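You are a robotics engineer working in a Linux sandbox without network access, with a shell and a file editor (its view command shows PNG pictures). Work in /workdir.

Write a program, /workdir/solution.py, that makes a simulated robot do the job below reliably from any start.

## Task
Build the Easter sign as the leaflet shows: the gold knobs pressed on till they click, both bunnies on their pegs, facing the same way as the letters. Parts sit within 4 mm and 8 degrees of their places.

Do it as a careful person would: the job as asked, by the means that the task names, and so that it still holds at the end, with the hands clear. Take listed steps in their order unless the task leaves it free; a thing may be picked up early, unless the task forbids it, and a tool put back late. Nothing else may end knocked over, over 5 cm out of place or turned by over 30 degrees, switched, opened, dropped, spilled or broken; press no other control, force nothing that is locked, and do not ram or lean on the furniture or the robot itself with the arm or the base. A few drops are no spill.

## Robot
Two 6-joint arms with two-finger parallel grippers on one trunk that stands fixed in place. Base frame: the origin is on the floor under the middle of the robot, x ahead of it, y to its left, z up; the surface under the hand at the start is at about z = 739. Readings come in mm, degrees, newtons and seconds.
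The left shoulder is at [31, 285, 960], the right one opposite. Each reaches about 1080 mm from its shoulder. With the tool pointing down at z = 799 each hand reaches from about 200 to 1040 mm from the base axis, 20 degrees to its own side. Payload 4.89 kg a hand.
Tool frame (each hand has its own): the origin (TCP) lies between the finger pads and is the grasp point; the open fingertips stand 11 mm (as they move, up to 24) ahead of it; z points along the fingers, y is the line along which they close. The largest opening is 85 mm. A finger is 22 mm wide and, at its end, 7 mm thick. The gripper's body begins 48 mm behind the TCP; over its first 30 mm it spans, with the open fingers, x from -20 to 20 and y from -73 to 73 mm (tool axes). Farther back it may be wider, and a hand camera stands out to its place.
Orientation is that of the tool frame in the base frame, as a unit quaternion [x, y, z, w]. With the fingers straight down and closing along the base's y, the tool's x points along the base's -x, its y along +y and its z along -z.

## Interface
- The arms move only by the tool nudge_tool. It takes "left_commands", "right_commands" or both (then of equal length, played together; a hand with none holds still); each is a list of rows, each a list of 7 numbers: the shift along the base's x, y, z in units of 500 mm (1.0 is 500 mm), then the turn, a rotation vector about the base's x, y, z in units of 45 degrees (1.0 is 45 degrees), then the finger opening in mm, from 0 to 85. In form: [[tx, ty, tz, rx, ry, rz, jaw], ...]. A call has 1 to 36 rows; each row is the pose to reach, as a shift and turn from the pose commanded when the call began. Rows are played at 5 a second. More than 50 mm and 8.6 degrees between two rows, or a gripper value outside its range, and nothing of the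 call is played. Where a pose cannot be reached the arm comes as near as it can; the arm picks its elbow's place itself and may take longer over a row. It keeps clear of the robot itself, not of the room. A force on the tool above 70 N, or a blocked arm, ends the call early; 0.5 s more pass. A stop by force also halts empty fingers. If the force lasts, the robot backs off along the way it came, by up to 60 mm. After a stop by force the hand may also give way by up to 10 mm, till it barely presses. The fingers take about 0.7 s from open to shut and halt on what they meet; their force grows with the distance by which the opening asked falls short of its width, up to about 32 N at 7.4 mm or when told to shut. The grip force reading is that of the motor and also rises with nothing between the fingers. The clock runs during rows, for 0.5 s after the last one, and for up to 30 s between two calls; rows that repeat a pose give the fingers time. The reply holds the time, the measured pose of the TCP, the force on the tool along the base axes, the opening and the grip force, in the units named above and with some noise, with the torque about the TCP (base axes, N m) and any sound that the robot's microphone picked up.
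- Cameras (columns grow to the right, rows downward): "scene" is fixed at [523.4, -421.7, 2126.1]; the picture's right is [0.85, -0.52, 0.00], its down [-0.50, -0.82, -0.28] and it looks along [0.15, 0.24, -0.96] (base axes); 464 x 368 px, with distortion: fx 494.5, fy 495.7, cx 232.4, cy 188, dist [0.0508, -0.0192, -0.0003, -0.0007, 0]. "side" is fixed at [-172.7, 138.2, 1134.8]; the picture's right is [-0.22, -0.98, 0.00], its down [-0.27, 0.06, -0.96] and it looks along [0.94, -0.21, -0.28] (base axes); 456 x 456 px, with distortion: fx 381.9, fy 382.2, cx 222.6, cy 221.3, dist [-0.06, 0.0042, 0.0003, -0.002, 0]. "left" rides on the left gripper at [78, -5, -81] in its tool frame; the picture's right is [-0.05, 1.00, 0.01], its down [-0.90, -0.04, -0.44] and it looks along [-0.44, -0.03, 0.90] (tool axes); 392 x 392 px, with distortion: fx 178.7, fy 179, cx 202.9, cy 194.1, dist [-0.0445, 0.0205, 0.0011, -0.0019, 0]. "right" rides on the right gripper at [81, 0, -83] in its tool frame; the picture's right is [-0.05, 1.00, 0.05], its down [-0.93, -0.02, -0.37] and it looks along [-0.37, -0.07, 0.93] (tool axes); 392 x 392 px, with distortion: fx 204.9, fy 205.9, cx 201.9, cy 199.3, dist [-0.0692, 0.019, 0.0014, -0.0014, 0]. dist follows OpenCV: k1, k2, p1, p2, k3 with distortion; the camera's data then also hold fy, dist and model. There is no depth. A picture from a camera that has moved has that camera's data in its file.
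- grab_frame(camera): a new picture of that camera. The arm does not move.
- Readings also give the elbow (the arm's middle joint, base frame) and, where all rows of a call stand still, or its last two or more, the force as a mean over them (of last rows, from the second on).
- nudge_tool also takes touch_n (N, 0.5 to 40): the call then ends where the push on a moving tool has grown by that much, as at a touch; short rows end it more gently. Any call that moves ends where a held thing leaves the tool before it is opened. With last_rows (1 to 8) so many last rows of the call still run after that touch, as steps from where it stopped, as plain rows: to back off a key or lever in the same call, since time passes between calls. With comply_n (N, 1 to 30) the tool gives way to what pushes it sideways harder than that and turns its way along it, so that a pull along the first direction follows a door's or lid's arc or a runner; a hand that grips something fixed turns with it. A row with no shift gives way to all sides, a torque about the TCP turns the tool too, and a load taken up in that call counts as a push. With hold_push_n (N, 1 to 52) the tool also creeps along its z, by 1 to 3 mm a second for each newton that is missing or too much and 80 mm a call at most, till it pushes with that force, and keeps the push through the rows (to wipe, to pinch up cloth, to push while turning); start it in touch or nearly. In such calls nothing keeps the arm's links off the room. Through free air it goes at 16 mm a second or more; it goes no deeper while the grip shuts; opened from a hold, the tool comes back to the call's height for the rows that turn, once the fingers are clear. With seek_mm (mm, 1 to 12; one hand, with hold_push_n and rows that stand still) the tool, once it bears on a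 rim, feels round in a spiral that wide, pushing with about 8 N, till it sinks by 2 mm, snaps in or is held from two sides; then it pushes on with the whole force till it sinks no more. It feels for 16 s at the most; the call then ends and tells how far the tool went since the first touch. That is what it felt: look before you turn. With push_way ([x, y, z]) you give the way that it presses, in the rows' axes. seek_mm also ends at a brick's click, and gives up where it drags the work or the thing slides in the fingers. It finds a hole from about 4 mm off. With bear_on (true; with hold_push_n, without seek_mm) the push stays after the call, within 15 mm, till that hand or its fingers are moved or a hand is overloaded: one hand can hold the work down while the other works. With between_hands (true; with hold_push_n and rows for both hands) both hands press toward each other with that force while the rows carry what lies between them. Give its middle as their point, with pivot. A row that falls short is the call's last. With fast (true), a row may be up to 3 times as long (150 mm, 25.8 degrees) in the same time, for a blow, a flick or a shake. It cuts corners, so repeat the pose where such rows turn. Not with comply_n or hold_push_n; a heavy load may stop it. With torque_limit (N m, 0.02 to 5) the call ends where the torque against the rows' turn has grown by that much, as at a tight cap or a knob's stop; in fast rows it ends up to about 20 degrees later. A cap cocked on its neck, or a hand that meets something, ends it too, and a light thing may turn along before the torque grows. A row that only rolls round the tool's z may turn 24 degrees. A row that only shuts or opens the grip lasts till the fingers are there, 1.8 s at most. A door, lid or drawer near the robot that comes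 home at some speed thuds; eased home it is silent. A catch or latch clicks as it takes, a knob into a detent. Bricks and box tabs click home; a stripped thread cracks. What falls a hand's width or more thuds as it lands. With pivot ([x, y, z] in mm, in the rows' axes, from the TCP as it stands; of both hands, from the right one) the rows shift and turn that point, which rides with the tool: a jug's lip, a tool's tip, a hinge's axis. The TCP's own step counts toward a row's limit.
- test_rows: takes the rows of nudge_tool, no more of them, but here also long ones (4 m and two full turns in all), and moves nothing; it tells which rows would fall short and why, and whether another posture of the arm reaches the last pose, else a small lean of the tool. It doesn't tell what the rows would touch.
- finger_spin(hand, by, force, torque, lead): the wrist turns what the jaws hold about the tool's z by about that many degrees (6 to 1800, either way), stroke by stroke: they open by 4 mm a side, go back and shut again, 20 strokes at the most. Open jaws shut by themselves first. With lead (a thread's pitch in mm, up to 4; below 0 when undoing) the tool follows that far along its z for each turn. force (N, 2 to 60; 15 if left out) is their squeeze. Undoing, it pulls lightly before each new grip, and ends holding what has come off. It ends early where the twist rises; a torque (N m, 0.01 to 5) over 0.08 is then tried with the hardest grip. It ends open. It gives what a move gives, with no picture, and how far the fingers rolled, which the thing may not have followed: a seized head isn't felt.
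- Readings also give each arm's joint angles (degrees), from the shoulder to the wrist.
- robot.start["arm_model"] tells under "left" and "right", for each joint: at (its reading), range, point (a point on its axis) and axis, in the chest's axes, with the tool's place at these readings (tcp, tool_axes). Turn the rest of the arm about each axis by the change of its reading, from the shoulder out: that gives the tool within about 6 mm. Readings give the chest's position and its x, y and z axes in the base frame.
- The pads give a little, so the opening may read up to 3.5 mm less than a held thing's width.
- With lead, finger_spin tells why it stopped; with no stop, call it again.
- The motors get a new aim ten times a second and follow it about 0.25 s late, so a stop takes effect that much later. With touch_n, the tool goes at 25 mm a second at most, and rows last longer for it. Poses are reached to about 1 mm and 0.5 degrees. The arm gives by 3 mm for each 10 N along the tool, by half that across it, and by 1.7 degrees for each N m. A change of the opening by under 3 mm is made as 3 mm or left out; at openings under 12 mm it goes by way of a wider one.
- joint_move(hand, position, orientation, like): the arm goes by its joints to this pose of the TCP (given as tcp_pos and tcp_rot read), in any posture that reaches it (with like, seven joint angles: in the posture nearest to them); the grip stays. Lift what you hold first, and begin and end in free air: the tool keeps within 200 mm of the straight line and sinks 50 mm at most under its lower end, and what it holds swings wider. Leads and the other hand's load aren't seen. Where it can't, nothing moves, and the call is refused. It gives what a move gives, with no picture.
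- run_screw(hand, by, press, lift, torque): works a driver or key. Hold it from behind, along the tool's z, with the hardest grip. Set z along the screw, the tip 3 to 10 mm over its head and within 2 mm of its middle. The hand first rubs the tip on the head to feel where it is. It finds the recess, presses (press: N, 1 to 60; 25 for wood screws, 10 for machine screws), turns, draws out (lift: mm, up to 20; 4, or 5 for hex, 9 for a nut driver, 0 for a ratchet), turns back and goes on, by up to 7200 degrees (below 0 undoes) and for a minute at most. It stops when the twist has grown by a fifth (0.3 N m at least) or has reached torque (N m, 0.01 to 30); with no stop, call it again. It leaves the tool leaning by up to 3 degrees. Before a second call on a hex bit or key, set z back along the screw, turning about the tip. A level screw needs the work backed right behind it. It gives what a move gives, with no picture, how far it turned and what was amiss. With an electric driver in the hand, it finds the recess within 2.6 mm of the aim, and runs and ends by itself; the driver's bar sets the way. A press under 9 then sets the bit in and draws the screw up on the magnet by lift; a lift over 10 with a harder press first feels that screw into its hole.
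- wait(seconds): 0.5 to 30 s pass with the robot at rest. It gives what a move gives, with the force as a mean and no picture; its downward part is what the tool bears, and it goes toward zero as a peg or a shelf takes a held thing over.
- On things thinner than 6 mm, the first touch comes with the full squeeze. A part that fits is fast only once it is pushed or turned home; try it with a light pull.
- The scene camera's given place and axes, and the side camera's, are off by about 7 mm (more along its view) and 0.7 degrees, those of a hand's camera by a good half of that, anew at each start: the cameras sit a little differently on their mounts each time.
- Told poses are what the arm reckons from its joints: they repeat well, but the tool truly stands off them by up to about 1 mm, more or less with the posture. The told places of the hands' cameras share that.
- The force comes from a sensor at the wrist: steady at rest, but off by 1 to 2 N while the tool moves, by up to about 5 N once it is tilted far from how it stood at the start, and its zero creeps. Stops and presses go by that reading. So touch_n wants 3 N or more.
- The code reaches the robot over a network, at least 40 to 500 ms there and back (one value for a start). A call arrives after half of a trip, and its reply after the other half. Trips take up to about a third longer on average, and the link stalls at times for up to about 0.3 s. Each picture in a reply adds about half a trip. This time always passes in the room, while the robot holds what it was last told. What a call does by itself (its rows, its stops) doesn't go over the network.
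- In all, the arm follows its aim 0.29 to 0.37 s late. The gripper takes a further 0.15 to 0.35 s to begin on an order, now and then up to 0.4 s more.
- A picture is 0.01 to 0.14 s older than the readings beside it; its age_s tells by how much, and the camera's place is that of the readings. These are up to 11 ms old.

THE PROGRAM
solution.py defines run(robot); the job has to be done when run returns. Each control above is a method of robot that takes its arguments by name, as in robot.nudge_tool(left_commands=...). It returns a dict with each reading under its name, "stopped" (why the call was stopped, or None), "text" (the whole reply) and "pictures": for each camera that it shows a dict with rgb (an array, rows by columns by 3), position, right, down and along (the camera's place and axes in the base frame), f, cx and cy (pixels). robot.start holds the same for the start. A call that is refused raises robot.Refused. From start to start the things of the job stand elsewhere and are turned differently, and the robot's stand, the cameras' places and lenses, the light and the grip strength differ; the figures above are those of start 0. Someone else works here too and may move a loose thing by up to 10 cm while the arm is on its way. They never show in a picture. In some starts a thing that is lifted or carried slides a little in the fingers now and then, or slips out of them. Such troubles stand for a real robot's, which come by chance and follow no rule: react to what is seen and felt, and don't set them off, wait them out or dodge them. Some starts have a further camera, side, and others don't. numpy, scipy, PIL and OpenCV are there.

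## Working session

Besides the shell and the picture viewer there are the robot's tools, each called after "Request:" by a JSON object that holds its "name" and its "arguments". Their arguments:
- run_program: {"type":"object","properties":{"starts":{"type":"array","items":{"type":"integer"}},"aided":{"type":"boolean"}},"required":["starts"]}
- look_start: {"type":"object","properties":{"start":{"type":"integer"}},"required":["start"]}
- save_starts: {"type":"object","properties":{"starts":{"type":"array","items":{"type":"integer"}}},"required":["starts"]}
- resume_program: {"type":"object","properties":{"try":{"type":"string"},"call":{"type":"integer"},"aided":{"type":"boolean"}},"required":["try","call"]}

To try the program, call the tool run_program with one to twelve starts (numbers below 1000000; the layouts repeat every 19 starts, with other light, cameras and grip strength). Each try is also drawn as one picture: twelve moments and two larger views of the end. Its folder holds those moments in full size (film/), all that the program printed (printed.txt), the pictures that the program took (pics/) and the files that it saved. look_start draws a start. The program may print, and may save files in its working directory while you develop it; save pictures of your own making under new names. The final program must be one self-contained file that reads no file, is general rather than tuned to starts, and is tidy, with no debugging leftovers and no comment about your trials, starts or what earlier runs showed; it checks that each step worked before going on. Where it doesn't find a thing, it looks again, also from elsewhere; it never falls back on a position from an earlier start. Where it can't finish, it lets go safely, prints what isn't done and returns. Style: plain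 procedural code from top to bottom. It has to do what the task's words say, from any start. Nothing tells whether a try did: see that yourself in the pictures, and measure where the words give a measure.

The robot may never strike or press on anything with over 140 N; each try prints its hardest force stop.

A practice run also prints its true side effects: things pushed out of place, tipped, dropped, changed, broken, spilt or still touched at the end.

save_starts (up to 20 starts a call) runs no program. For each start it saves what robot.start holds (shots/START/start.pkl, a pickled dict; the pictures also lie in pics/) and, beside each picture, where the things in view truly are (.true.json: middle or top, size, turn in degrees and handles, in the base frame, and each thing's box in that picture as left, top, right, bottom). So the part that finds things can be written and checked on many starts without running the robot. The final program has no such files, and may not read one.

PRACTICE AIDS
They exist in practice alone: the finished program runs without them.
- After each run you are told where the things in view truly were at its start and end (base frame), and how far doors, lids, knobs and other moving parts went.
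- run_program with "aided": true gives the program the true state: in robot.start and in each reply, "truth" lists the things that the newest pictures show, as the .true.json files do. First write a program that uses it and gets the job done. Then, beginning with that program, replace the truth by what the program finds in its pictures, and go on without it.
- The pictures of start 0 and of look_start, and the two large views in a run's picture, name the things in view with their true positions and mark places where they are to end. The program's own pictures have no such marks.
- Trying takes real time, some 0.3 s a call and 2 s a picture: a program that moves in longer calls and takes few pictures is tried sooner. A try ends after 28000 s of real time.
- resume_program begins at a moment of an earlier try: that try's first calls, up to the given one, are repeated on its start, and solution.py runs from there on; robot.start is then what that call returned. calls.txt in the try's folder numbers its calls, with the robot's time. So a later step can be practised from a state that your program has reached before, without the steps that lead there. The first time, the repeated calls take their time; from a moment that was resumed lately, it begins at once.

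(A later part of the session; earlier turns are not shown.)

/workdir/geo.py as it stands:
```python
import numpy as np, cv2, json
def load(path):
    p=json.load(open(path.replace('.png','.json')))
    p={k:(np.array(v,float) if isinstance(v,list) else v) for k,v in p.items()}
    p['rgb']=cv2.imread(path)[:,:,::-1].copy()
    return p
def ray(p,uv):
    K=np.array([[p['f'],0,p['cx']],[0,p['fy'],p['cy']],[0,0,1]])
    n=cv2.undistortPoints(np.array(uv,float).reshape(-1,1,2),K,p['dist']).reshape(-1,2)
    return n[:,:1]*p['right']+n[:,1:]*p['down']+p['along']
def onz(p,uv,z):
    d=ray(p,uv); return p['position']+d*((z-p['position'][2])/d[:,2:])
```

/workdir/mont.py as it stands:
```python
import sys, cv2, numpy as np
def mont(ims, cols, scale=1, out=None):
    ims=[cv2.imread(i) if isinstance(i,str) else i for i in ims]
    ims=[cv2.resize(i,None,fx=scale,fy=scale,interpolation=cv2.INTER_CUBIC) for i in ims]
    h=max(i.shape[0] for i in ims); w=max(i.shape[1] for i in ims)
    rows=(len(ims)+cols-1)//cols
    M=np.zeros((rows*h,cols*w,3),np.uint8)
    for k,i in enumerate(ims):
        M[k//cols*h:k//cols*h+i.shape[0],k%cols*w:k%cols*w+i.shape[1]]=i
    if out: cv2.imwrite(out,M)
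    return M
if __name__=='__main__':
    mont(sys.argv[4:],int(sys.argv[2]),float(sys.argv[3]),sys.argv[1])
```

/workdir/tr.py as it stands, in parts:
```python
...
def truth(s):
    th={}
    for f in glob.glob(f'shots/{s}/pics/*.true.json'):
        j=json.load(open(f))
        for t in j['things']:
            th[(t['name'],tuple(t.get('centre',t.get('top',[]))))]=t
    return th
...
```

View /workdir/v/a.png

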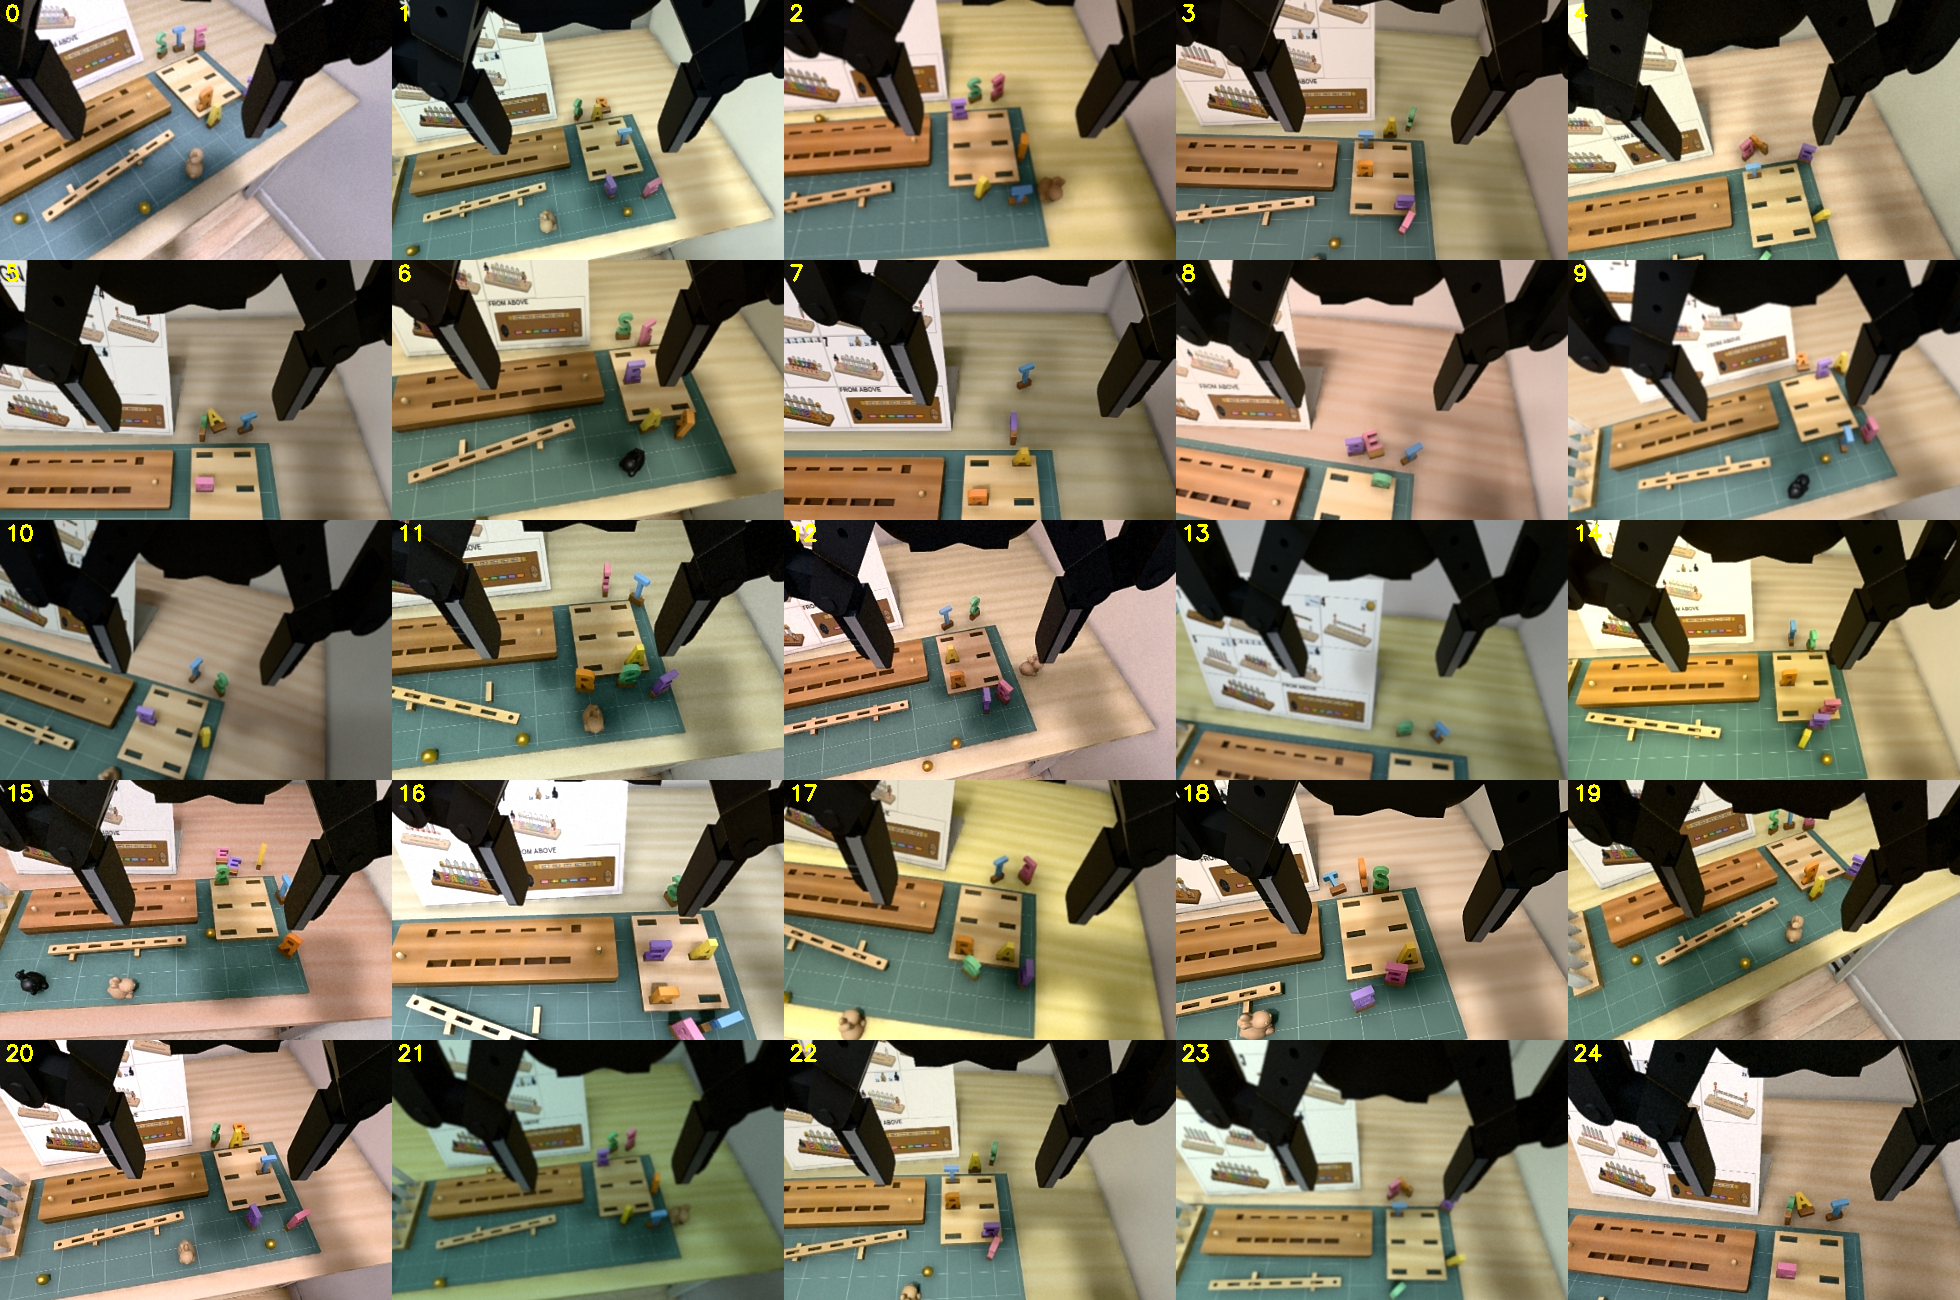

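```bash
cd /workdir; python3 -c "
import pickle,numpy as np,cv2
for s in range(39):
    d=pickle.load(open(f'shots/{s}/start.pkl','rb'));o=[]
    for h in('left','right'):
        g=d['pictures'][h]['rgb'].mean(2).astype('f4')
        m=lambda g:np.percentile(np.hypot(*np.gradient(g)),99.7)
        o.append((round(float(m(g)/m(cv2.GaussianBlur(g,(0,0),1.5))),2),int(d['pictures'][h]['f'])))
    print(s,o,end='; ')
"
```

```text
0 [(2.31, 178), (1.8, 204)]; 1 [(1.64, 209), (1.96, 198)]; 2 [(2.37, 210), (1.58, 213)]; 3 [(1.8, 195), (2.0, 202)]; 4 [(1.65, 197), (1.82, 187)]; 5 [(1.61, 221), (1.9, 214)]; 6 [(1.93, 172), (1.87, 216)]; 7 [(1.91, 232), (2.0, 233)]; 8 [(2.09, 235), (1.74, 184)]; 9 [(1.81, 203), (1.54, 204)]; 10 [(2.28, 208), (1.72, 197)]; 11 [(1.82, 183), (2.12, 219)]; 12 [(2.38, 198), (2.28, 210)]; 13 [(2.43, 214), (1.54, 198)]; 14 [(1.9, 214), (1.93, 208)]; 15 [(1.65, 180), (2.19, 210)]; 16 [(1.9, 189), (2.27, 209)]; 17 [(1.76, 208), (1.88, 240)]; 18 [(1.71, 209), (2.4, 215)]; 19 [(2.12, 197), (2.06, 202)]; 20 [(1.93, 205), (2.26, 195)]; 21 [(1.51, 219), (1.46, 196)]; 22 [(1.85, 219), (2.1, 196)]; 23 [(1.91, 209), (1.5, 188)]; 24 [(2.05, 207), (1.96, 221)]; 25 [(1.71, 215), (1.61, 193)]; 26 [(2.05, 190), (1.76, 191)]; 27 [(2.12, 188), (1.6, 206)]; 28 [(2.02, 194), (2.23, 213)]; 29 [(2.21, 201), (1.81, 205)]; 30 [(2.15, 237), (1.56, 213)]; 31 [(1.6, 211), (2.02, 227)]; 32 [(1.92, 194), (1.96, 203)]; 33 [(2.11, 188), (1.71, 209)]; 34 [(1.9, 221), (1.81, 202)]; 35 [(1.85, 201), (1.92, 209)]; 36 [(1.47, 215), (1.94, 221)]; 37 [(1.85, 201), (1.55, 175)]; 38 [(1.91, 228), (2.12, 218)]; 
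```

```bash
cd /workdir; python3 -c "
from geo import *
p=load('shots/12/pics/000_right.png')
print(onz(p,[(220,167),(248,145)],760))"
cat > ex.py <<'E'
import numpy as np, pickle
from scipy.spatial.transform import Rotation as Rot
DOWN=np.diag([-1.,1,-1])
def rz(a): return Rot.from_euler('z',a,degrees=True).as_matrix()
def ry(a): return Rot.from_euler('y',a,degrees=True).as_matrix()
def rx(a): return Rot.from_euler('x',a,degrees=True).as_matrix()
S={}
cmd={};eye={};log=[];jaws={'left':85,'right':85}
def init(robot):
    S['robot']=robot;S['r']=robot.start
    for h in('left','right'):
        cmd[h]=[np.array(robot.start[h+'_tcp_pos'],float),Rot.from_quat(robot.start[h+'_tcp_rot']).as_matrix()]
        p=robot.start['pictures'][h]; R=cmd[h][1]
        eye[h]=(R.T@(p['position']-cmd[h][0]),R.T@np.c_[p['right'],p['down'],p['along']])
def go(h,p=None,R=None,jaw=None,step=40,hold=2,**kw):
    robot=S['robot']
    p0,R0=cmd[h]
    if p is None:p=p0
    if R is None:R=R0
    if jaw is not None: jaws[h]=jaw
    d=np.array(p)-p0; w=Rot.from_matrix(R@R0.T).as_rotvec(degrees=True)
    n=min(int(max(np.linalg.norm(d)/step,np.linalg.norm(w)/8))+1,36-hold)
    rows=[[*(d*k/n/500),*(w*k/n/45),jaws[h]] for k in range(1,n+1)]
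    rows+=[rows[-1]]*hold
    r=robot.nudge_tool(**{h+'_commands':np.array(rows).tolist()},**kw)
    cmd[h]=[np.array(p,float),R]
    if r['stopped']: cmd[h]=[np.array(r[h+'_tcp_pos']),R]
    Rm=Rot.from_quat(r[h+'_tcp_rot']).as_matrix()
    print(r['time_s'],h,np.round(p,1),np.round(r[h+'_tcp_pos']-np.array(p),1),np.round(Rot.from_matrix(Rm@R.T).as_rotvec(degrees=True),1),r[h+'_finger_gap'],r[h+'_gripper_force'],r.get(h+'_mean force',r[h+'_wrist_force']),r['stopped'] or '')
    S['r']=r
    return r
def snap(c,tag):
    g=S['robot'].grab_frame(camera=c)
    log.append((tag,c,g['pictures'][c],{k:v for k,v in S['r'].items() if k!='pictures'},g.get('truth')))
def aim(h,target,R,off,tag):
    go(h,np.array(target)-R@np.array(off,float),R); snap(h,tag)
def save(): pickle.dump(log,open('log.pkl','wb'))
E
cat ex.py > solution.py; cat >> solution.py <<'E'
def run(robot):
    init(robot)
    B=np.array([737,99,770.])
    go('right',[450,-450,1100])
    for y,t,d in((11,0,170),(-50,0,130),(-50,20,140),(11,-15,120),(70,20,140),(80,0,130),(11,20,90)):
        aim('left',B,rz(y)@ry(t)@DOWN,[40,0,d],'base')
    go('left',B+[0,0,30],rz(11)@DOWN,0,hold=5); snap('left','base')
    r=go('left',B+[0,0,0],touch_n=4,hold=0); print(r['text'])
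    r=go('left',hold=3); snap('left','touch')
    r=go('left',cmd['left'][0]+[0,0,10])
    go('left',B+[0,0,200],jaw=85)
    for y in(-40,11,70): aim('left',[626,69,770],rz(y)@DOWN,[20,0,110 if y!=11 else 50],'rail')
    go('left',[600,200,950])
    for y in(60,11,-50): aim('left',[574,314,860],rz(y)@DOWN,[10,0,30],'picket')
    for y in(-90,-40,11): aim('left',[656,411,832],rz(y)@DOWN,[10,0,50],'post')
    for y in(-100,-50,0,50): aim('left',[579,478,800],rz(y)@DOWN,[0,0,45],'black')
    go('left',[480,560,900],DOWN)
    for j in(85,60,40,25,12,0):
        go('left',jaw=j,hold=5);snap('left','jaw')
    go('left',[450,450,1100],DOWN,85)
    for y,t,d in((11,0,170),(-50,0,130),(-50,20,140),(11,-15,120),(70,20,140),(80,0,130),(11,20,90)):
        aim('right',B,rz(y)@ry(t)@DOWN,[40,0,d],'base')
    for dy in(-140,-50,50,140):
        aim('right',B+rz(11)@[0,dy,0],rz(11)@ry(15)@DOWN,[35,0,45],'base')
    go('right',[700,-100,900])
    for y in(170,130,90,45,0,-45,-90,-135): aim('right',[745,-333,798],rz(y)@DOWN,[0,0,25],'beige')
    aim('right',[745,-333,798],rz(-90)@ry(20)@DOWN,[40,0,25],'beige')
    aim('right',[745,-333,775],rz(-9)@ry(-30)@DOWN,[30,0,40],'beige')
    go('right',[700,-300,900])
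    for tag,P,ys in(('pink',[666,-261,809],(-70,-45,-20)),('purple',[648,-224,809],(60,90,120)),('orange',[698,-167,809],(40,11,-15)),('yellow',[766,-153,809],(-20,11,45)),('blue',[895,-138,801],(60,34,0)),('green',[931,-211,801],(15,48,75))):
        for k,y in enumerate(ys):
            if k==1: aim('right',P,rz(y)@ry(-25)@DOWN,[15,0,15],tag)
            else: aim('right',P,rz(y)@DOWN,[0,0,22],tag)
    go('right',[560,-130,950],DOWN)
    go('left',[560,130,1000],DOWN)
    R=rz(90)@ry(-70)@DOWN
    go('right',[560,-30,1060],R)
    for y,j in((0,85),(0,20),(-45,85),(-90,85),(-90,40),(-90,10)):
        go('left',R=rz(y)@DOWN,jaw=j,hold=4);snap('right','gripper')
    snap('side','gripper');snap('scene','gripper')
    save()
E
```

```text
[[ 569.82423504 -161.99090801  760.        ]
 [ 529.12443728 -110.26193126  760.        ]]
```

Request:
{"name": "run_program", "arguments": {"starts": [12], "aided": true}}

```text
start 12: the program ran to its end; ended at 211 s after 160 calls; force stops 0; side effects: none; picture: runs/005_start12/film.png
truly, at the start (base frame, mm): fence post middle [716.0, 423.0, 791.0], turned 6.0 degrees; fence post middle [656.0, 411.0, 791.0], turned 96.0 degrees; fence rail middle [626.0, 69.0, 765.0], turned -79.0 degrees; fence picket middle [738.0, 347.0, 805.0], turned -79.0 degrees; fence picket middle [697.0, 339.0, 805.0], turned -79.0 degrees; fence picket middle [656.0, 331.0, 805.0], turned -79.0 degrees; fence picket middle [615.0, 323.0, 805.0], turned -79.0 degrees; fence picket middle [574.0, 314.0, 805.0], turned -79.0 degrees; pink letter middle [666.0, -261.0, 779.0], turned -141.0 degrees; yellow letter middle [766.0, -153.0, 779.0], turned 102.0 degrees; green letter middle [931.0, -211.0, 772.0], turned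 138.0 degrees; blue letter middle [895.0, -138.0, 772.0], turned -56.0 degrees; purple letter middle [648.0, -224.0, 779.0], turned -176.0 degrees; orange letter middle [698.0, -167.0, 779.0], turned -79.0 degrees; black bunny middle [579.0, 478.0, 771.0], turned -132.0 degrees; beige bunny middle [745.0, -333.0, 771.0], turned 81.0 degrees
truly, at the end (base frame, mm): fence post middle [716.0, 423.0, 791.0], turned 6.0 degrees; fence post middle [656.0, 411.0, 791.0], turned 96.0 degrees; fence rail middle [626.0, 69.0, 765.0], turned -79.0 degrees; fence picket middle [738.0, 347.0, 805.0], turned -79.0 degrees; fence picket middle [697.0, 339.0, 805.0], turned -79.0 degrees; fence picket middle [656.0, 331.0, 805.0], turned -79.0 degrees; fence picket middle [615.0, 323.0, 805.0], turned -79.0 degrees; fence picket middle [574.0, 314.0, 805.0], turned -79.0 degrees; pink letter middle [677.0, -224.0, 772.0], turned -178.0 degrees; yellow letter middle [766.0, -153.0, 779.0], turned 102.0 degrees; green letter middle [931.0, -211.0, 772.0], turned 138.0 degrees; blue letter middle [895.0, -138.0, 772.0], turned -56.0 degrees; purple letter middle [647.0, -224.0, 779.0], turned -176.0 degrees; orange letter middle [698.0, -167.0, 779.0], turned -79.0 degrees; black bunny middle [579.0, 478.0, 771.0], turned -132.0 degrees; beige bunny middle [745.0, -333.0, 771.0], turned 81.0 degrees
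828.9] [-0.3  0.1  0.4] [  3.5 -24.5 -37. ] 85.2 0.0 [0.14, 0.52, 1.14] 
151.2 right [ 666. -261.  831.] [-0.1  0.1  0.1] [ -2.7 -14.8 -41.8] 85.2 0.1 [-0.22, 0.78, 0.24] 
154.6 right [ 648. -224.  831.] [0.1 0.4 0.3] [ 14.2  -5.5 -41.5] 85.2 0.0 [0.03, 0.71, 0.55] 
156.8 right [ 648.  -216.7  828.9] [0.3 0.1 3.8] [ 15.1  19.1 -36.7] 84.3 0.1 [-0.81, 2.13, 8.53] 
159.0 right [ 648. -224.  831.] [-0.2  0.2  0.6] [ 11.9   9.7 -41.6] 85.2 0.0 [0.13, 0.71, 0.22] 
162.4 right [ 698. -167.  831.] [0.  0.3 0.4] [ 11.4 -10.  -41.6] 85.2 0.0 [-0.32, 0.72, 0.76] 
164.6 right [ 705.1 -165.6  828.9] [-0.6 -0.2  0.6] [ 22.4 -10.8 -36.8] 85.2 0.0 [-0.24, 1.07, 1.75] 
166.8 right [ 698. -167.  831.] [ 0.1 -0.1  0.4] [ -1.7 -14.7 -41.7] 85.2 0.0 [-0.24, 0.79, -0.08] 
168.4 right [ 766. -153.  831.] [ 0.   0.  -0.3] [ -2.9 -14.9 -41.6] 85.2 0.0 [0.27, 1.02, 0.44] 
170.6 right [ 773.1 -151.6  828.9] [-0.1  0.4 -0.1] [ 22.2 -10.8 -36.7] 85.2 0.0 [-0.17, 1.5, 1.96] 
172.9 right [ 766. -153.  831.] [-0.5  0.3  0.4] [ 12.3  -9.  -41.5] 85.2 0.1 [0.03, 1.33, 0.39] 
174.9 right [ 895. -138.  823.] [0.1 0.1 0.4] [ 14.   -5.6 -41.7] 85.2 0.0 [0.16, 1.25, 0.64] 
177.1 right [ 901.  -133.9  820.9] [-0.  -0.3  0.8] [ 24.8  -1.2 -36.8] 85.2 0.1 [-0.18, 1.49, 1.81] 
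179.5 right [ 895. -138.  823.] [-0.5  0.1  0.4] [  2.1 -14.7 -41.8] 85.2 0.0 [-0.03, 0.74, 0.24] 
181.3 right [ 931. -211.  823.] [-0.4 -0.1  0.2] [  6.  -13.8 -41.7] 85.2 0.0 [-0.18, 1.02, 0.56] 
183.7 right [ 935.9 -205.6  820.9] [-0.6 -0.3  0.4] [ 24.3   4.6 -37. ] 85.2 0.0 [-0.19, 1.58, 1.54] 
185.8 right [ 931. -211.  823.] [0.5 0.  0.2] [ 15.1  -1.5 -41.5] 85.2 0.0 [-0.21, 0.93, 0.23] 
189.2 right [ 560 -130  950] [0.  0.  0.3] [  2.2 -14.8 -41.6] 85.2 0.1 [-0.5, 0.67, 0.25] 
192.1 left [ 560  130 1000] [-0.2 -0.2 -0.6] [ 0.  -0.1  0.1] 85.2 0.1 [0.35, -0.11, -0.31] 
196.0 right [ 560  -30 1060] [ 0.2 -0.2  0.5] [ 15.2  39.8 -12.1] 85.2 0.0 [1.47, 0.74, 2.37] 
197.7 left [ 560.  130. 1000.] [-0.2 -0.3 -0.6] [-0.1 -0.1  0.1] 85.2 0.0 [-0.31, 0.57, -0.88] 
200.3 left [ 560.  130. 1000.] [-0.2 -0.3 -0.6] [-0.1 -0.1  0.1] 20.4 0.1 [-0.32, 0.57, -0.89] 
203.1 left [ 560.  130. 1000.] [-0.3 -0.4 -0.7] [-0.1 -0.1  0.1] 85.2 0.1 [0.66, 0.2, -0.48] 
205.9 left [ 560.  130. 1000.] [-0.4 -0.5 -0.7] [-0.1  0.1 -0. ] 85.2 0.0 [0.26, 0.75, -0.2] 
208.5 left [ 560.  130. 1000.] [-0.4 -0.5 -0.7] [-0.1  0.1 -0. ] 40.0 0.1 [0.3, 0.85, -0.12] 
210.9 left [ 560.  130. 1000.] [-0.4 -0.5 -0.7] [-0.1  0.1 -0. ] 10.0 0.1 [0.3, 0.85, -0.14]
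```

```bash
cd /workdir; grep -v "^left_\|^right_\|^chest" runs/005_start12/printed.txt | sed -n '2,16p;30,58p' | cut -c1-330
```

```text
5.2 left [776.3 106.6 940. ] [-0.4 -0.3 -0.2] [ 0.1 -0.2 -0.1] 85.2 0.1 [0.43, -0.28, -0.29] 
8.0 left [762.7  68.4 900. ] [-0.2  0.1 -0.5] [ 0.1 -0.  -0.1] 85.2 0.0 [-0.36, 0.57, 0.07] 
9.9 left [791.9  33.5 887.9] [-1.9  1.4 -0.5] [-0.3 -0.3  0. ] 85.2 0.0 [-1.09, 0.64, 1.17] 
12.9 left [744.4 100.4 896.3] [-0.5  0.4  0.3] [ 0.  -0.   0.2] 85.2 0.0 [0.04, -0.13, -0.12] 
15.8 left [766.2 179.3 887.9] [-0.2 -0.4  0.5] [ 0.2 -0.1  0.2] 85.2 0.2 [-0.19, 0.28, 0.0] 
17.7 left [743.9 138.4 900. ] [0.1 0.1 0.2] [-0.1 -0.1  0.2] 85.2 0.1 [0.01, 0.75, -0.68] 
20.6 left [804.1 112.  840.9] [-0.3 -0.1  0.1] [-0.  -0.1  0.1] 85.2 0.1 [-0.44, 0.42, 0.29] 
23.0 left [737.  99. 800.] [-0.3  0.5  0.1] [ 0.  -0.2  0. ] 0.0 17.1 [0.36, 0.02, -0.88] 
24.2 left [737.  99. 770.] [-0.2  0.3 29.3] [ 0.  -0.2  0. ] 0.0 22.4 [0.4, 0.0, -0.4] stopped in row 1 (left hand): the force on the tool changed by as much as was asked; the commanded pose now lies on the row's line, as far along as the tool got
time_s: 24.2
left joints allow a turn about the tool's z of: [200.0, -150.0]
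stopped in row 1 (left hand): the force on the tool changed by as much as was asked; the commanded pose now lies on the row's line, as far along as the tool got
25.7 left [736.8  99.3 799.3] [-0.1  0.   0.1] [ 0.  -0.2  0. ] 0.0 17.2 [0.04, 0.12, -0.69] 
27.1 left [736.8  99.3 809.3] [-0.3 -0.2 -0.1] [ 0.  -0.2  0. ] 0.0 16.8 [-0.08, 0.36, -0.42] 
29.2 left [737.  99. 970.] [-0.2  0.  -0.1] [ 0.  -0.1  0. ] 85.2 0.1 [-0.55, 0.32, -0.32] 
65.4 left [579. 478. 845.] [ 0.  -0.6  0. ] [0.1 0.  0.1] 85.2 0.0 [0.36, 0.39, -0.36] 
68.0 left [480 560 900] [ 0.1 -0.4 -0.1] [ 0.  -0.2  0. ] 85.2 0.1 [-0.39, 0.83, -0.72] 
69.9 left [480. 560. 900.] [ 0.2 -0.4 -0.2] [ 0.  -0.2  0. ] 85.2 0.0 [-0.09, 0.55, -0.72] 
72.5 left [480. 560. 900.] [ 0.2 -0.4 -0.2] [ 0.  -0.2  0. ] 60.4 0.1 [-0.11, 0.58, -0.73] 
74.8 left [480. 560. 900.] [ 0.2 -0.4 -0.2] [ 0.  -0.2  0. ] 40.5 0.0 [-0.13, 0.56, -0.73] 
77.2 left [480. 560. 900.] [ 0.2 -0.4 -0.2] [ 0.  -0.2  0. ] 25.2 0.0 [-0.11, 0.55, -0.74] 
79.6 left [480. 560. 900.] [ 0.2 -0.4 -0.2] [ 0.  -0.2  0. ] 12.4 0.1 [-0.07, 0.59, -0.73] 
82.0 left [480. 560. 900.] [ 0.2 -0.4 -0.2] [ 0.  -0.2  0. ] 0.0 22.8 [-0.05, 0.59, -0.74] 
84.4 left [ 450  450 1100] [ 0.1 -0.5 -0.4] [ 0.  -0.1  0.1] 85.2 0.1 [-0.47, 0.03, 0.12] 
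88.9 right [776.3 106.6 940. ] [-0.3  0.5 -0.8] [0. 0. 0.] 85.2 0.1 [-0.12, 0.59, 0.39] 
91.7 right [762.7  68.4 900. ] [ 0.1  0.3 -0.2] [-0.1  0.2  0.2] 85.2 0.1 [0.32, 0.98, -0.05] 
93.5 right [791.9  33.5 887.9] [-0.4  0.4  0. ] [ 0.1 -0.2 -0.1] 85.2 0.0 [-0.16, 0.74, -0.06] 
96.4 right [744.4 100.4 896.3] [-0.6 -0.  -0.1] [ 0.2 -0.1 -0.1] 85.2 0.1 [0.32, 0.63, 0.18] 
98.6 right [766.2 179.3 887.9] [-11.5 -37.6   3.1] [ 11.3 -13.1 -27. ] 85.2 0.1 [0.4, 0.1, -0.3] 
100.5 right [743.9 138.4 900. ] [-11.6 -37.7   3.7] [ 15.   -1.6 -28.1] 85.2 0.1 [0.12, 1.39, 0.22] 
103.5 right [804.1 112.  840.9] [-10.7 -37.6   3.4] [ -5.3 -16.5 -26.8] 85.2 0.0 [-0.41, 0.61, 0.13] 
105.5 right [808.3 -29.8 804.4] [-11.1 -37.5   4. ] [ -3.  -16.2 -27.4] 85.2 0.1 [0.0, 0.34, -0.57] 
107.3 right [791.2  58.6 804.4] [-11.4 -37.8   3.2] [ -3.  -16.2 -27.4] 85.2 0.1 [-0.01, 0.67, -0.08] 
109.0 right [772.1 156.8 804.4] [-11.9 -37.5   3.4] [ -3.  -16.2 -27.3] 85.2 0.0 [0.09, 0.7, -0.1] 
110.6 right [754.9 245.1 804.4] [ -7.9 -58.    2.9] [ -3.  -16.3 -27.3] 85.2 0.0 [-0.1, 0.3, 0.2] 
113.9 right [ 700 -100  900] [ -8.9 -58.    3.3] [ -2.9 -16.1 -27.5] 85.2 0.1 [-0.24, 0.52, -0.56] 
119.1 right [ 745. -333.  823.] [-18.3 -10.8  15.1] [  1.3  14.  -48.4] 85.2 0.1 [0.3, 0.4, -0.7] stopped in row 20 (right hand): the arm was blocked (forearm on something outside); the commanded pose is now the measured one
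121.5 right [ 745. -333.  823.] [-0.4 -0.2  0.2] [ 10.    9.7 -48.2] 85.2 0.1 [-0.25, 0.49, 0.19] 
123.9 right [ 745. -333.  823.] [-0.2  0.   0. ] [ 14.    1.1 -48.5] 85.2 0.1 [-0.11, 0.94, 0.23] 
126.3 right [ 745. -333.  823.] [0.2 0.4 0.3] [ 10.8  -9.  -48.1] 85.2 0.0 [-0.37, 1.03, 0.27] 
128.7 right [ 745. -333.  823.] [-0.2  0.2 -0.2] [  1.1 -13.8 -48.2] 85.2 0.0 [-0.05, 0.82, 0.17] 
131.1 right [ 745. -333.  823.] [0.  0.6 0.3] [ -9.2 -10.8 -48.3] 85.2 0.1 [-0.11, 0.27, -0.03] 
133.4 right [ 745. -333.  823.] [0.1 0.3 0.1] [-14.1  -1.3 -48.1] 85.2 0.1 [0.1, 0.12, -0.27] 
135.4 right [ 745. -333.  823.] [-0.6 -0.7 -0.1] [-11.1   8.6 -40.8] 85.2 0.1 [0.5, 0.5, -0.2] 
```

```bash
cd /workdir; python3 -c "
import pickle,cv2
from mont import mont
L=pickle.load(open('runs/005_start12/log.pkl','rb'))
for i,(t,c,p,r,tr) in enumerate(L):
    if 29<i<48: print(i,t,c,r[c+'_joint angles'],[l for l in r['text'].split('\n') if not l.startswith(('left_','right_','chest','time'))])
mont([l[2]['rgb'][::-1,::-1,::-1].copy() for l in L[-8:-2]]+[l[2]['rgb'][:,:,::-1].copy() for l in L[-2:]],4,1,'v/a.png')
"; sed -n 11,33p runs/005_start12/printed.txt | grep -v "^right_\|^chest"
```

```text
30 base right [17.7, 62.0, 0.0, 32.5, 86.9, 71.6, 66.5] ["right joints allow a turn about the tool's z of: [100.0, -240.0]"]
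31 base right [29.6, 49.9, 0.0, 59.3, 123.5, 94.7, 18.2] ["right joints allow a turn about the tool's z of: [150.0, -190.0]"]
32 base right [31.7, 76.0, 0.0, 3.1, 76.5, 95.1, -10.1] ['right hand out of reach, approached as far as the arm can: row 5 (row 5: joint 3 at its end (1 is at the shoulder); short by 3.0 mm and 2.0 degrees)', "right joints allow a turn about the tool's z of: [180.0, -160.0]"]
33 base right [25.7, 48.3, 0.0, 60.1, 119.3, 79.7, -25.1] ["right joints allow a turn about the tool's z of: [200.0, -150.0]"]
34 base right [25.5, 73.1, 0.0, 15.3, 82.9, 90.9, 42.4] ["right joints allow a turn about the tool's z of: [130.0, -210.0]"]
35 base right [16.9, 55.0, 0.0, 58.0, 112.7, 92.4, 33.7] ["right joints allow a turn about the tool's z of: [140.0, -210.0]"]
36 base right [23.0, 59.4, 0.0, 49.3, 108.2, 92.4, 39.9] ["right joints allow a turn about the tool's z of: [130.0, -210.0]"]
37 base right [29.5, 67.6, 0.0, 32.8, 99.6, 92.3, 46.4] ["right joints allow a turn about the tool's z of: [120.0, -220.0]"]
38 base right [33.7, 83.0, 0.0, 1.3, 83.4, 92.2, 50.5] ['right hand out of reach, approached as far as the arm can: row 3 (row 3: joint 3 at its end (1 is at the shoulder); short by 21.0 mm and 0.0 degrees)', "right joints allow a turn about the tool's z of: [120.0, -220.0]"]
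39 beige right [-6.9, 39.0, 0.0, 80.8, 107.1, 84.7, -129.0] ["right joints allow a turn about the tool's z of: [300.0, -40.0]", 'the right forearm leant on something, up to 59 N', 'hardest press of base, trunk or arm so far: 57 N', 'stops so far: 1', 'stopped in row 20 (right hand): the arm was blocked (forearm on something outside); the commanded pose is now the measured one']
40 beige right [-8.2, 39.1, 0.0, 85.1, 117.7, 78.2, -90.5] ["right joints allow a turn about the tool's z of: [260.0, -80.0]", 'hardest press of base, trunk or arm so far: 57 N', 'stops so far: 1']
41 beige right [-8.7, 36.1, 0.0, 93.4, 132.2, 76.6, -49.7] ["right joints allow a turn about the tool's z of: [220.0, -120.0]", 'hardest press of base, trunk or arm so far: 57 N', 'stops so far: 1']
42 beige right [-6.6, 34.6, 0.0, 99.1, 145.3, 82.7, -2.4] ["right joints allow a turn about the tool's z of: [170.0, -170.0]", 'hardest press of base, trunk or arm so far: 57 N', 'stops so far: 1']
43 beige right [-2.6, 35.3, 0.0, 98.5, 146.7, 93.9, 45.4] ["right joints allow a turn about the tool's z of: [130.0, -220.0]", 'hardest press of base, trunk or arm so far: 57 N', 'stops so far: 1']
44 beige right [0.5, 37.6, 0.0, 91.8, 135.2, 102.5, 93.3] ["right joints allow a turn about the tool's z of: [80.0, -260.0]", 'hardest press of base, trunk or arm so far: 57 N', 'stops so far: 1']
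45 beige right [0.6, 40.8, 0.0, 82.5, 118.7, 103.0, 139.5] ["right joints allow a turn about the tool's z of: [30.0, -310.0]", 'hardest press of base, trunk or arm so far: 57 N', 'stops so far: 1']
46 beige right [-1.4, 43.1, 0.0, 76.3, 107.9, 97.4, 175.2] ['right hand out of reach, approached as far as the arm can: row 6 (row 6: joint 6 at its end (1 is at the shoulder); short by 1.0 mm and 8.0 degrees)', "right joints allow a turn about the tool's z of: [0.0, -350.0]", 'hardest press of base, trunk or arm so far: 57 N', 'stops so far: 1']
47 beige right [-7.6, 39.2, 0.0, 86.9, 122.3, 84.9, 123.6] ["right joints allow a turn about the tool's z of: [50.0, -290.0]", 'the right forearm leant on something, up to 67 N', 'hardest press of base, trunk or arm so far: 67 N', 'stops so far: 2', 'stopped in row 9 (right hand): the arm was blocked (forearm on something outside); the commanded pose is now the measured one']
time_s: 24.2
left_tcp_pos: [736.8, 99.3, 799.3]
left_tcp_rot: [-0.096, 0.995, 0.0, 0.002]
left_wrist_force: [0.4, 0.0, -0.4]
left_wrist_torque: [-0.03, 0.02, 0.01]
left_finger_gap: 0.0
left_gripper_force: 22.4
left_joint angles: [15.1, 46.2, 0.0, 76.7, 123.1, 90.1, 26.1]
left_elbow: [355.0, 333.2, 1254.1]
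left joints allow a turn about the tool's z of: [200.0, -150.0]
stopped in row 1 (left hand): the force on the tool changed by as much as was asked; the commanded pose now lies on the row's line, as far along as the tool got
25.7 left [736.8  99.3 799.3] [-0.1  0.   0.1] [ 0.  -0.2  0. ] 0.0 17.2 [0.04, 0.12, -0.69] 
27.1 left [736.8  99.3 809.3] [-0.3 -0.2 -0.1] [ 0.  -0.2  0. ] 0.0 16.8 [-0.08, 0.36, -0.42] 
```

View /workdir/v/a.png

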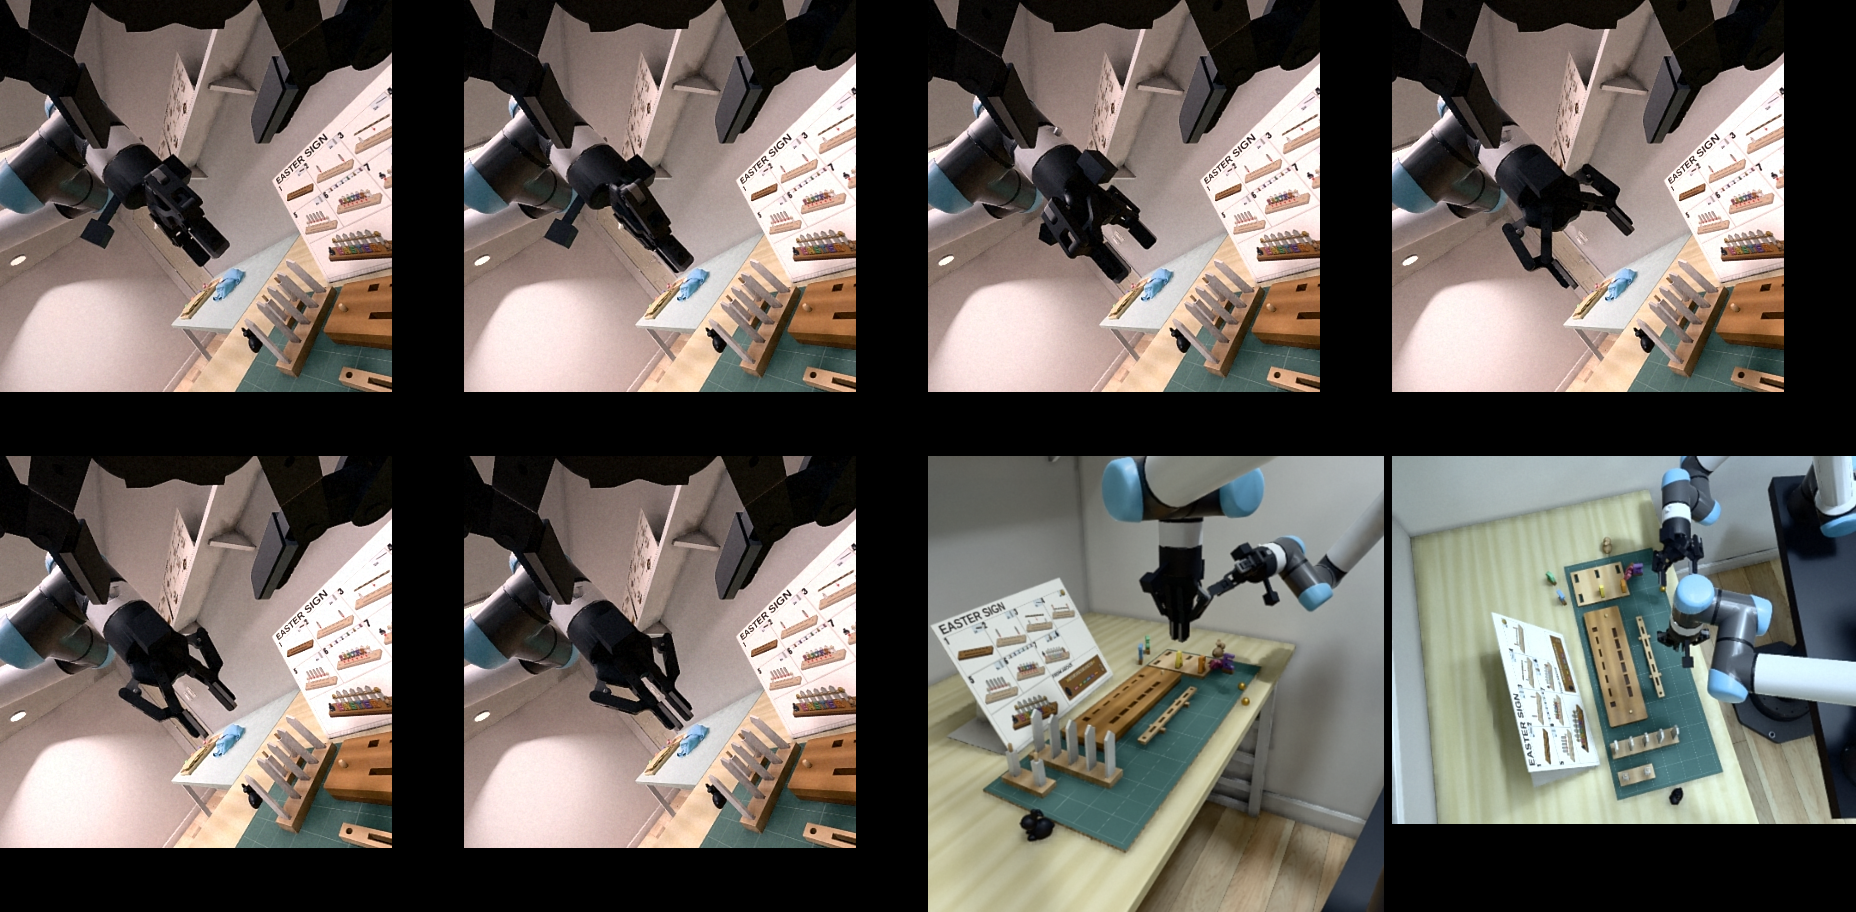

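```bash
cd /workdir; cat > t1.py <<'E'
import pickle,numpy as np,cv2
from mont import mont
def proj(p,X):
    c=(X-p['position'])@np.c_[p['right'],p['down'],p['along']]
    x=c[...,0]/c[...,2];y=c[...,1]/c[...,2];r=x*x+y*y;k1,k2,p1,p2,k3=p['dist']
    g=1+k1*r+k2*r*r
    return np.stack([p['f']*(x*g+2*p1*x*y+p2*(r+2*x*x))+p['cx'],p['fy']*(y*g+p1*(r+2*y*y)+2*p2*x*y)+p['cy']],-1).astype('f4')
def ortho(p,c,yaw,xs,ys):
    a=np.radians(yaw);ex=np.array([np.cos(a),np.sin(a),0]);ey=np.array([-np.sin(a),np.cos(a),0])
    X=np.array(c)+xs[None,:,None]*ex+ys[:,None,None]*ey
    return cv2.remap(p['rgb'],proj(p,X),None,cv2.INTER_CUBIC)
if __name__=='__main__':
    from tr import truth
    im=[]
    for s in range(19):
        d=pickle.load(open(f'shots/{s}/start.pkl','rb'));th=truth(s)
        pk=[t for t in th.values() if 'picket' in t['name']]
        c=np.median([t['centre'] for t in pk],0);yaw=np.median([t['yaw'] for t in pk]);a=np.radians(yaw)
        c=c+245*np.array([np.cos(a),np.sin(a),0])+35*np.array([-np.sin(a),np.cos(a),0]);c[2]=pk[0]['foot_top_z'][0]-8
        o=ortho(d['pictures']['scene'],c,yaw,np.arange(-700,800,4.),np.arange(600,-400,-4.))[:,:,::-1].copy()
        for x in(400,500,600): cv2.line(o,((x+700)//4,0),((x+700)//4,249),(0,0,255),1)
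        cv2.putText(o,f'{s} {yaw+90:.0f}',(5,20),0,.7,(0,255,255),2)
        im.append(o)
        R=np.array([[np.cos(a),np.sin(a)],[-np.sin(a),np.cos(a)]])
        print(s,np.round(R@(np.array([60,-420])-c[:2])),end='; ')
    mont(im,5,1,'v/a.png')
    L=pickle.load(open('runs/005_start12/log.pkl','rb'))
    o=ortho(L[0][2],[737,99,770],-79,np.arange(-220,220,.25),np.arange(90,-90,-.25))
    cv2.imwrite('v/b.png',o[:,:,::-1])
E
python3 t1.py
```

```text
0 [ -39. -834.]; 1 [ 354. -770.]; 2 [ 474. -784.]; 3 [ 404. -679.]; 4 [ 407. -588.]; 5 [ 348. -595.]; 6 [ 404. -799.]; 7 [ 390. -667.]; 8 [ 335. -542.]; 9 [ 349. -733.]; 10 [ 375. -638.]; 11 [ 334. -782.]; 12 [ 378. -763.]; 13 [ 442. -485.]; 14 [ 427. -702.]; 15 [ 323. -795.]; 16 [ 476. -637.]; 17 [ 403. -664.]; 18 [ 338. -801.]; 
```

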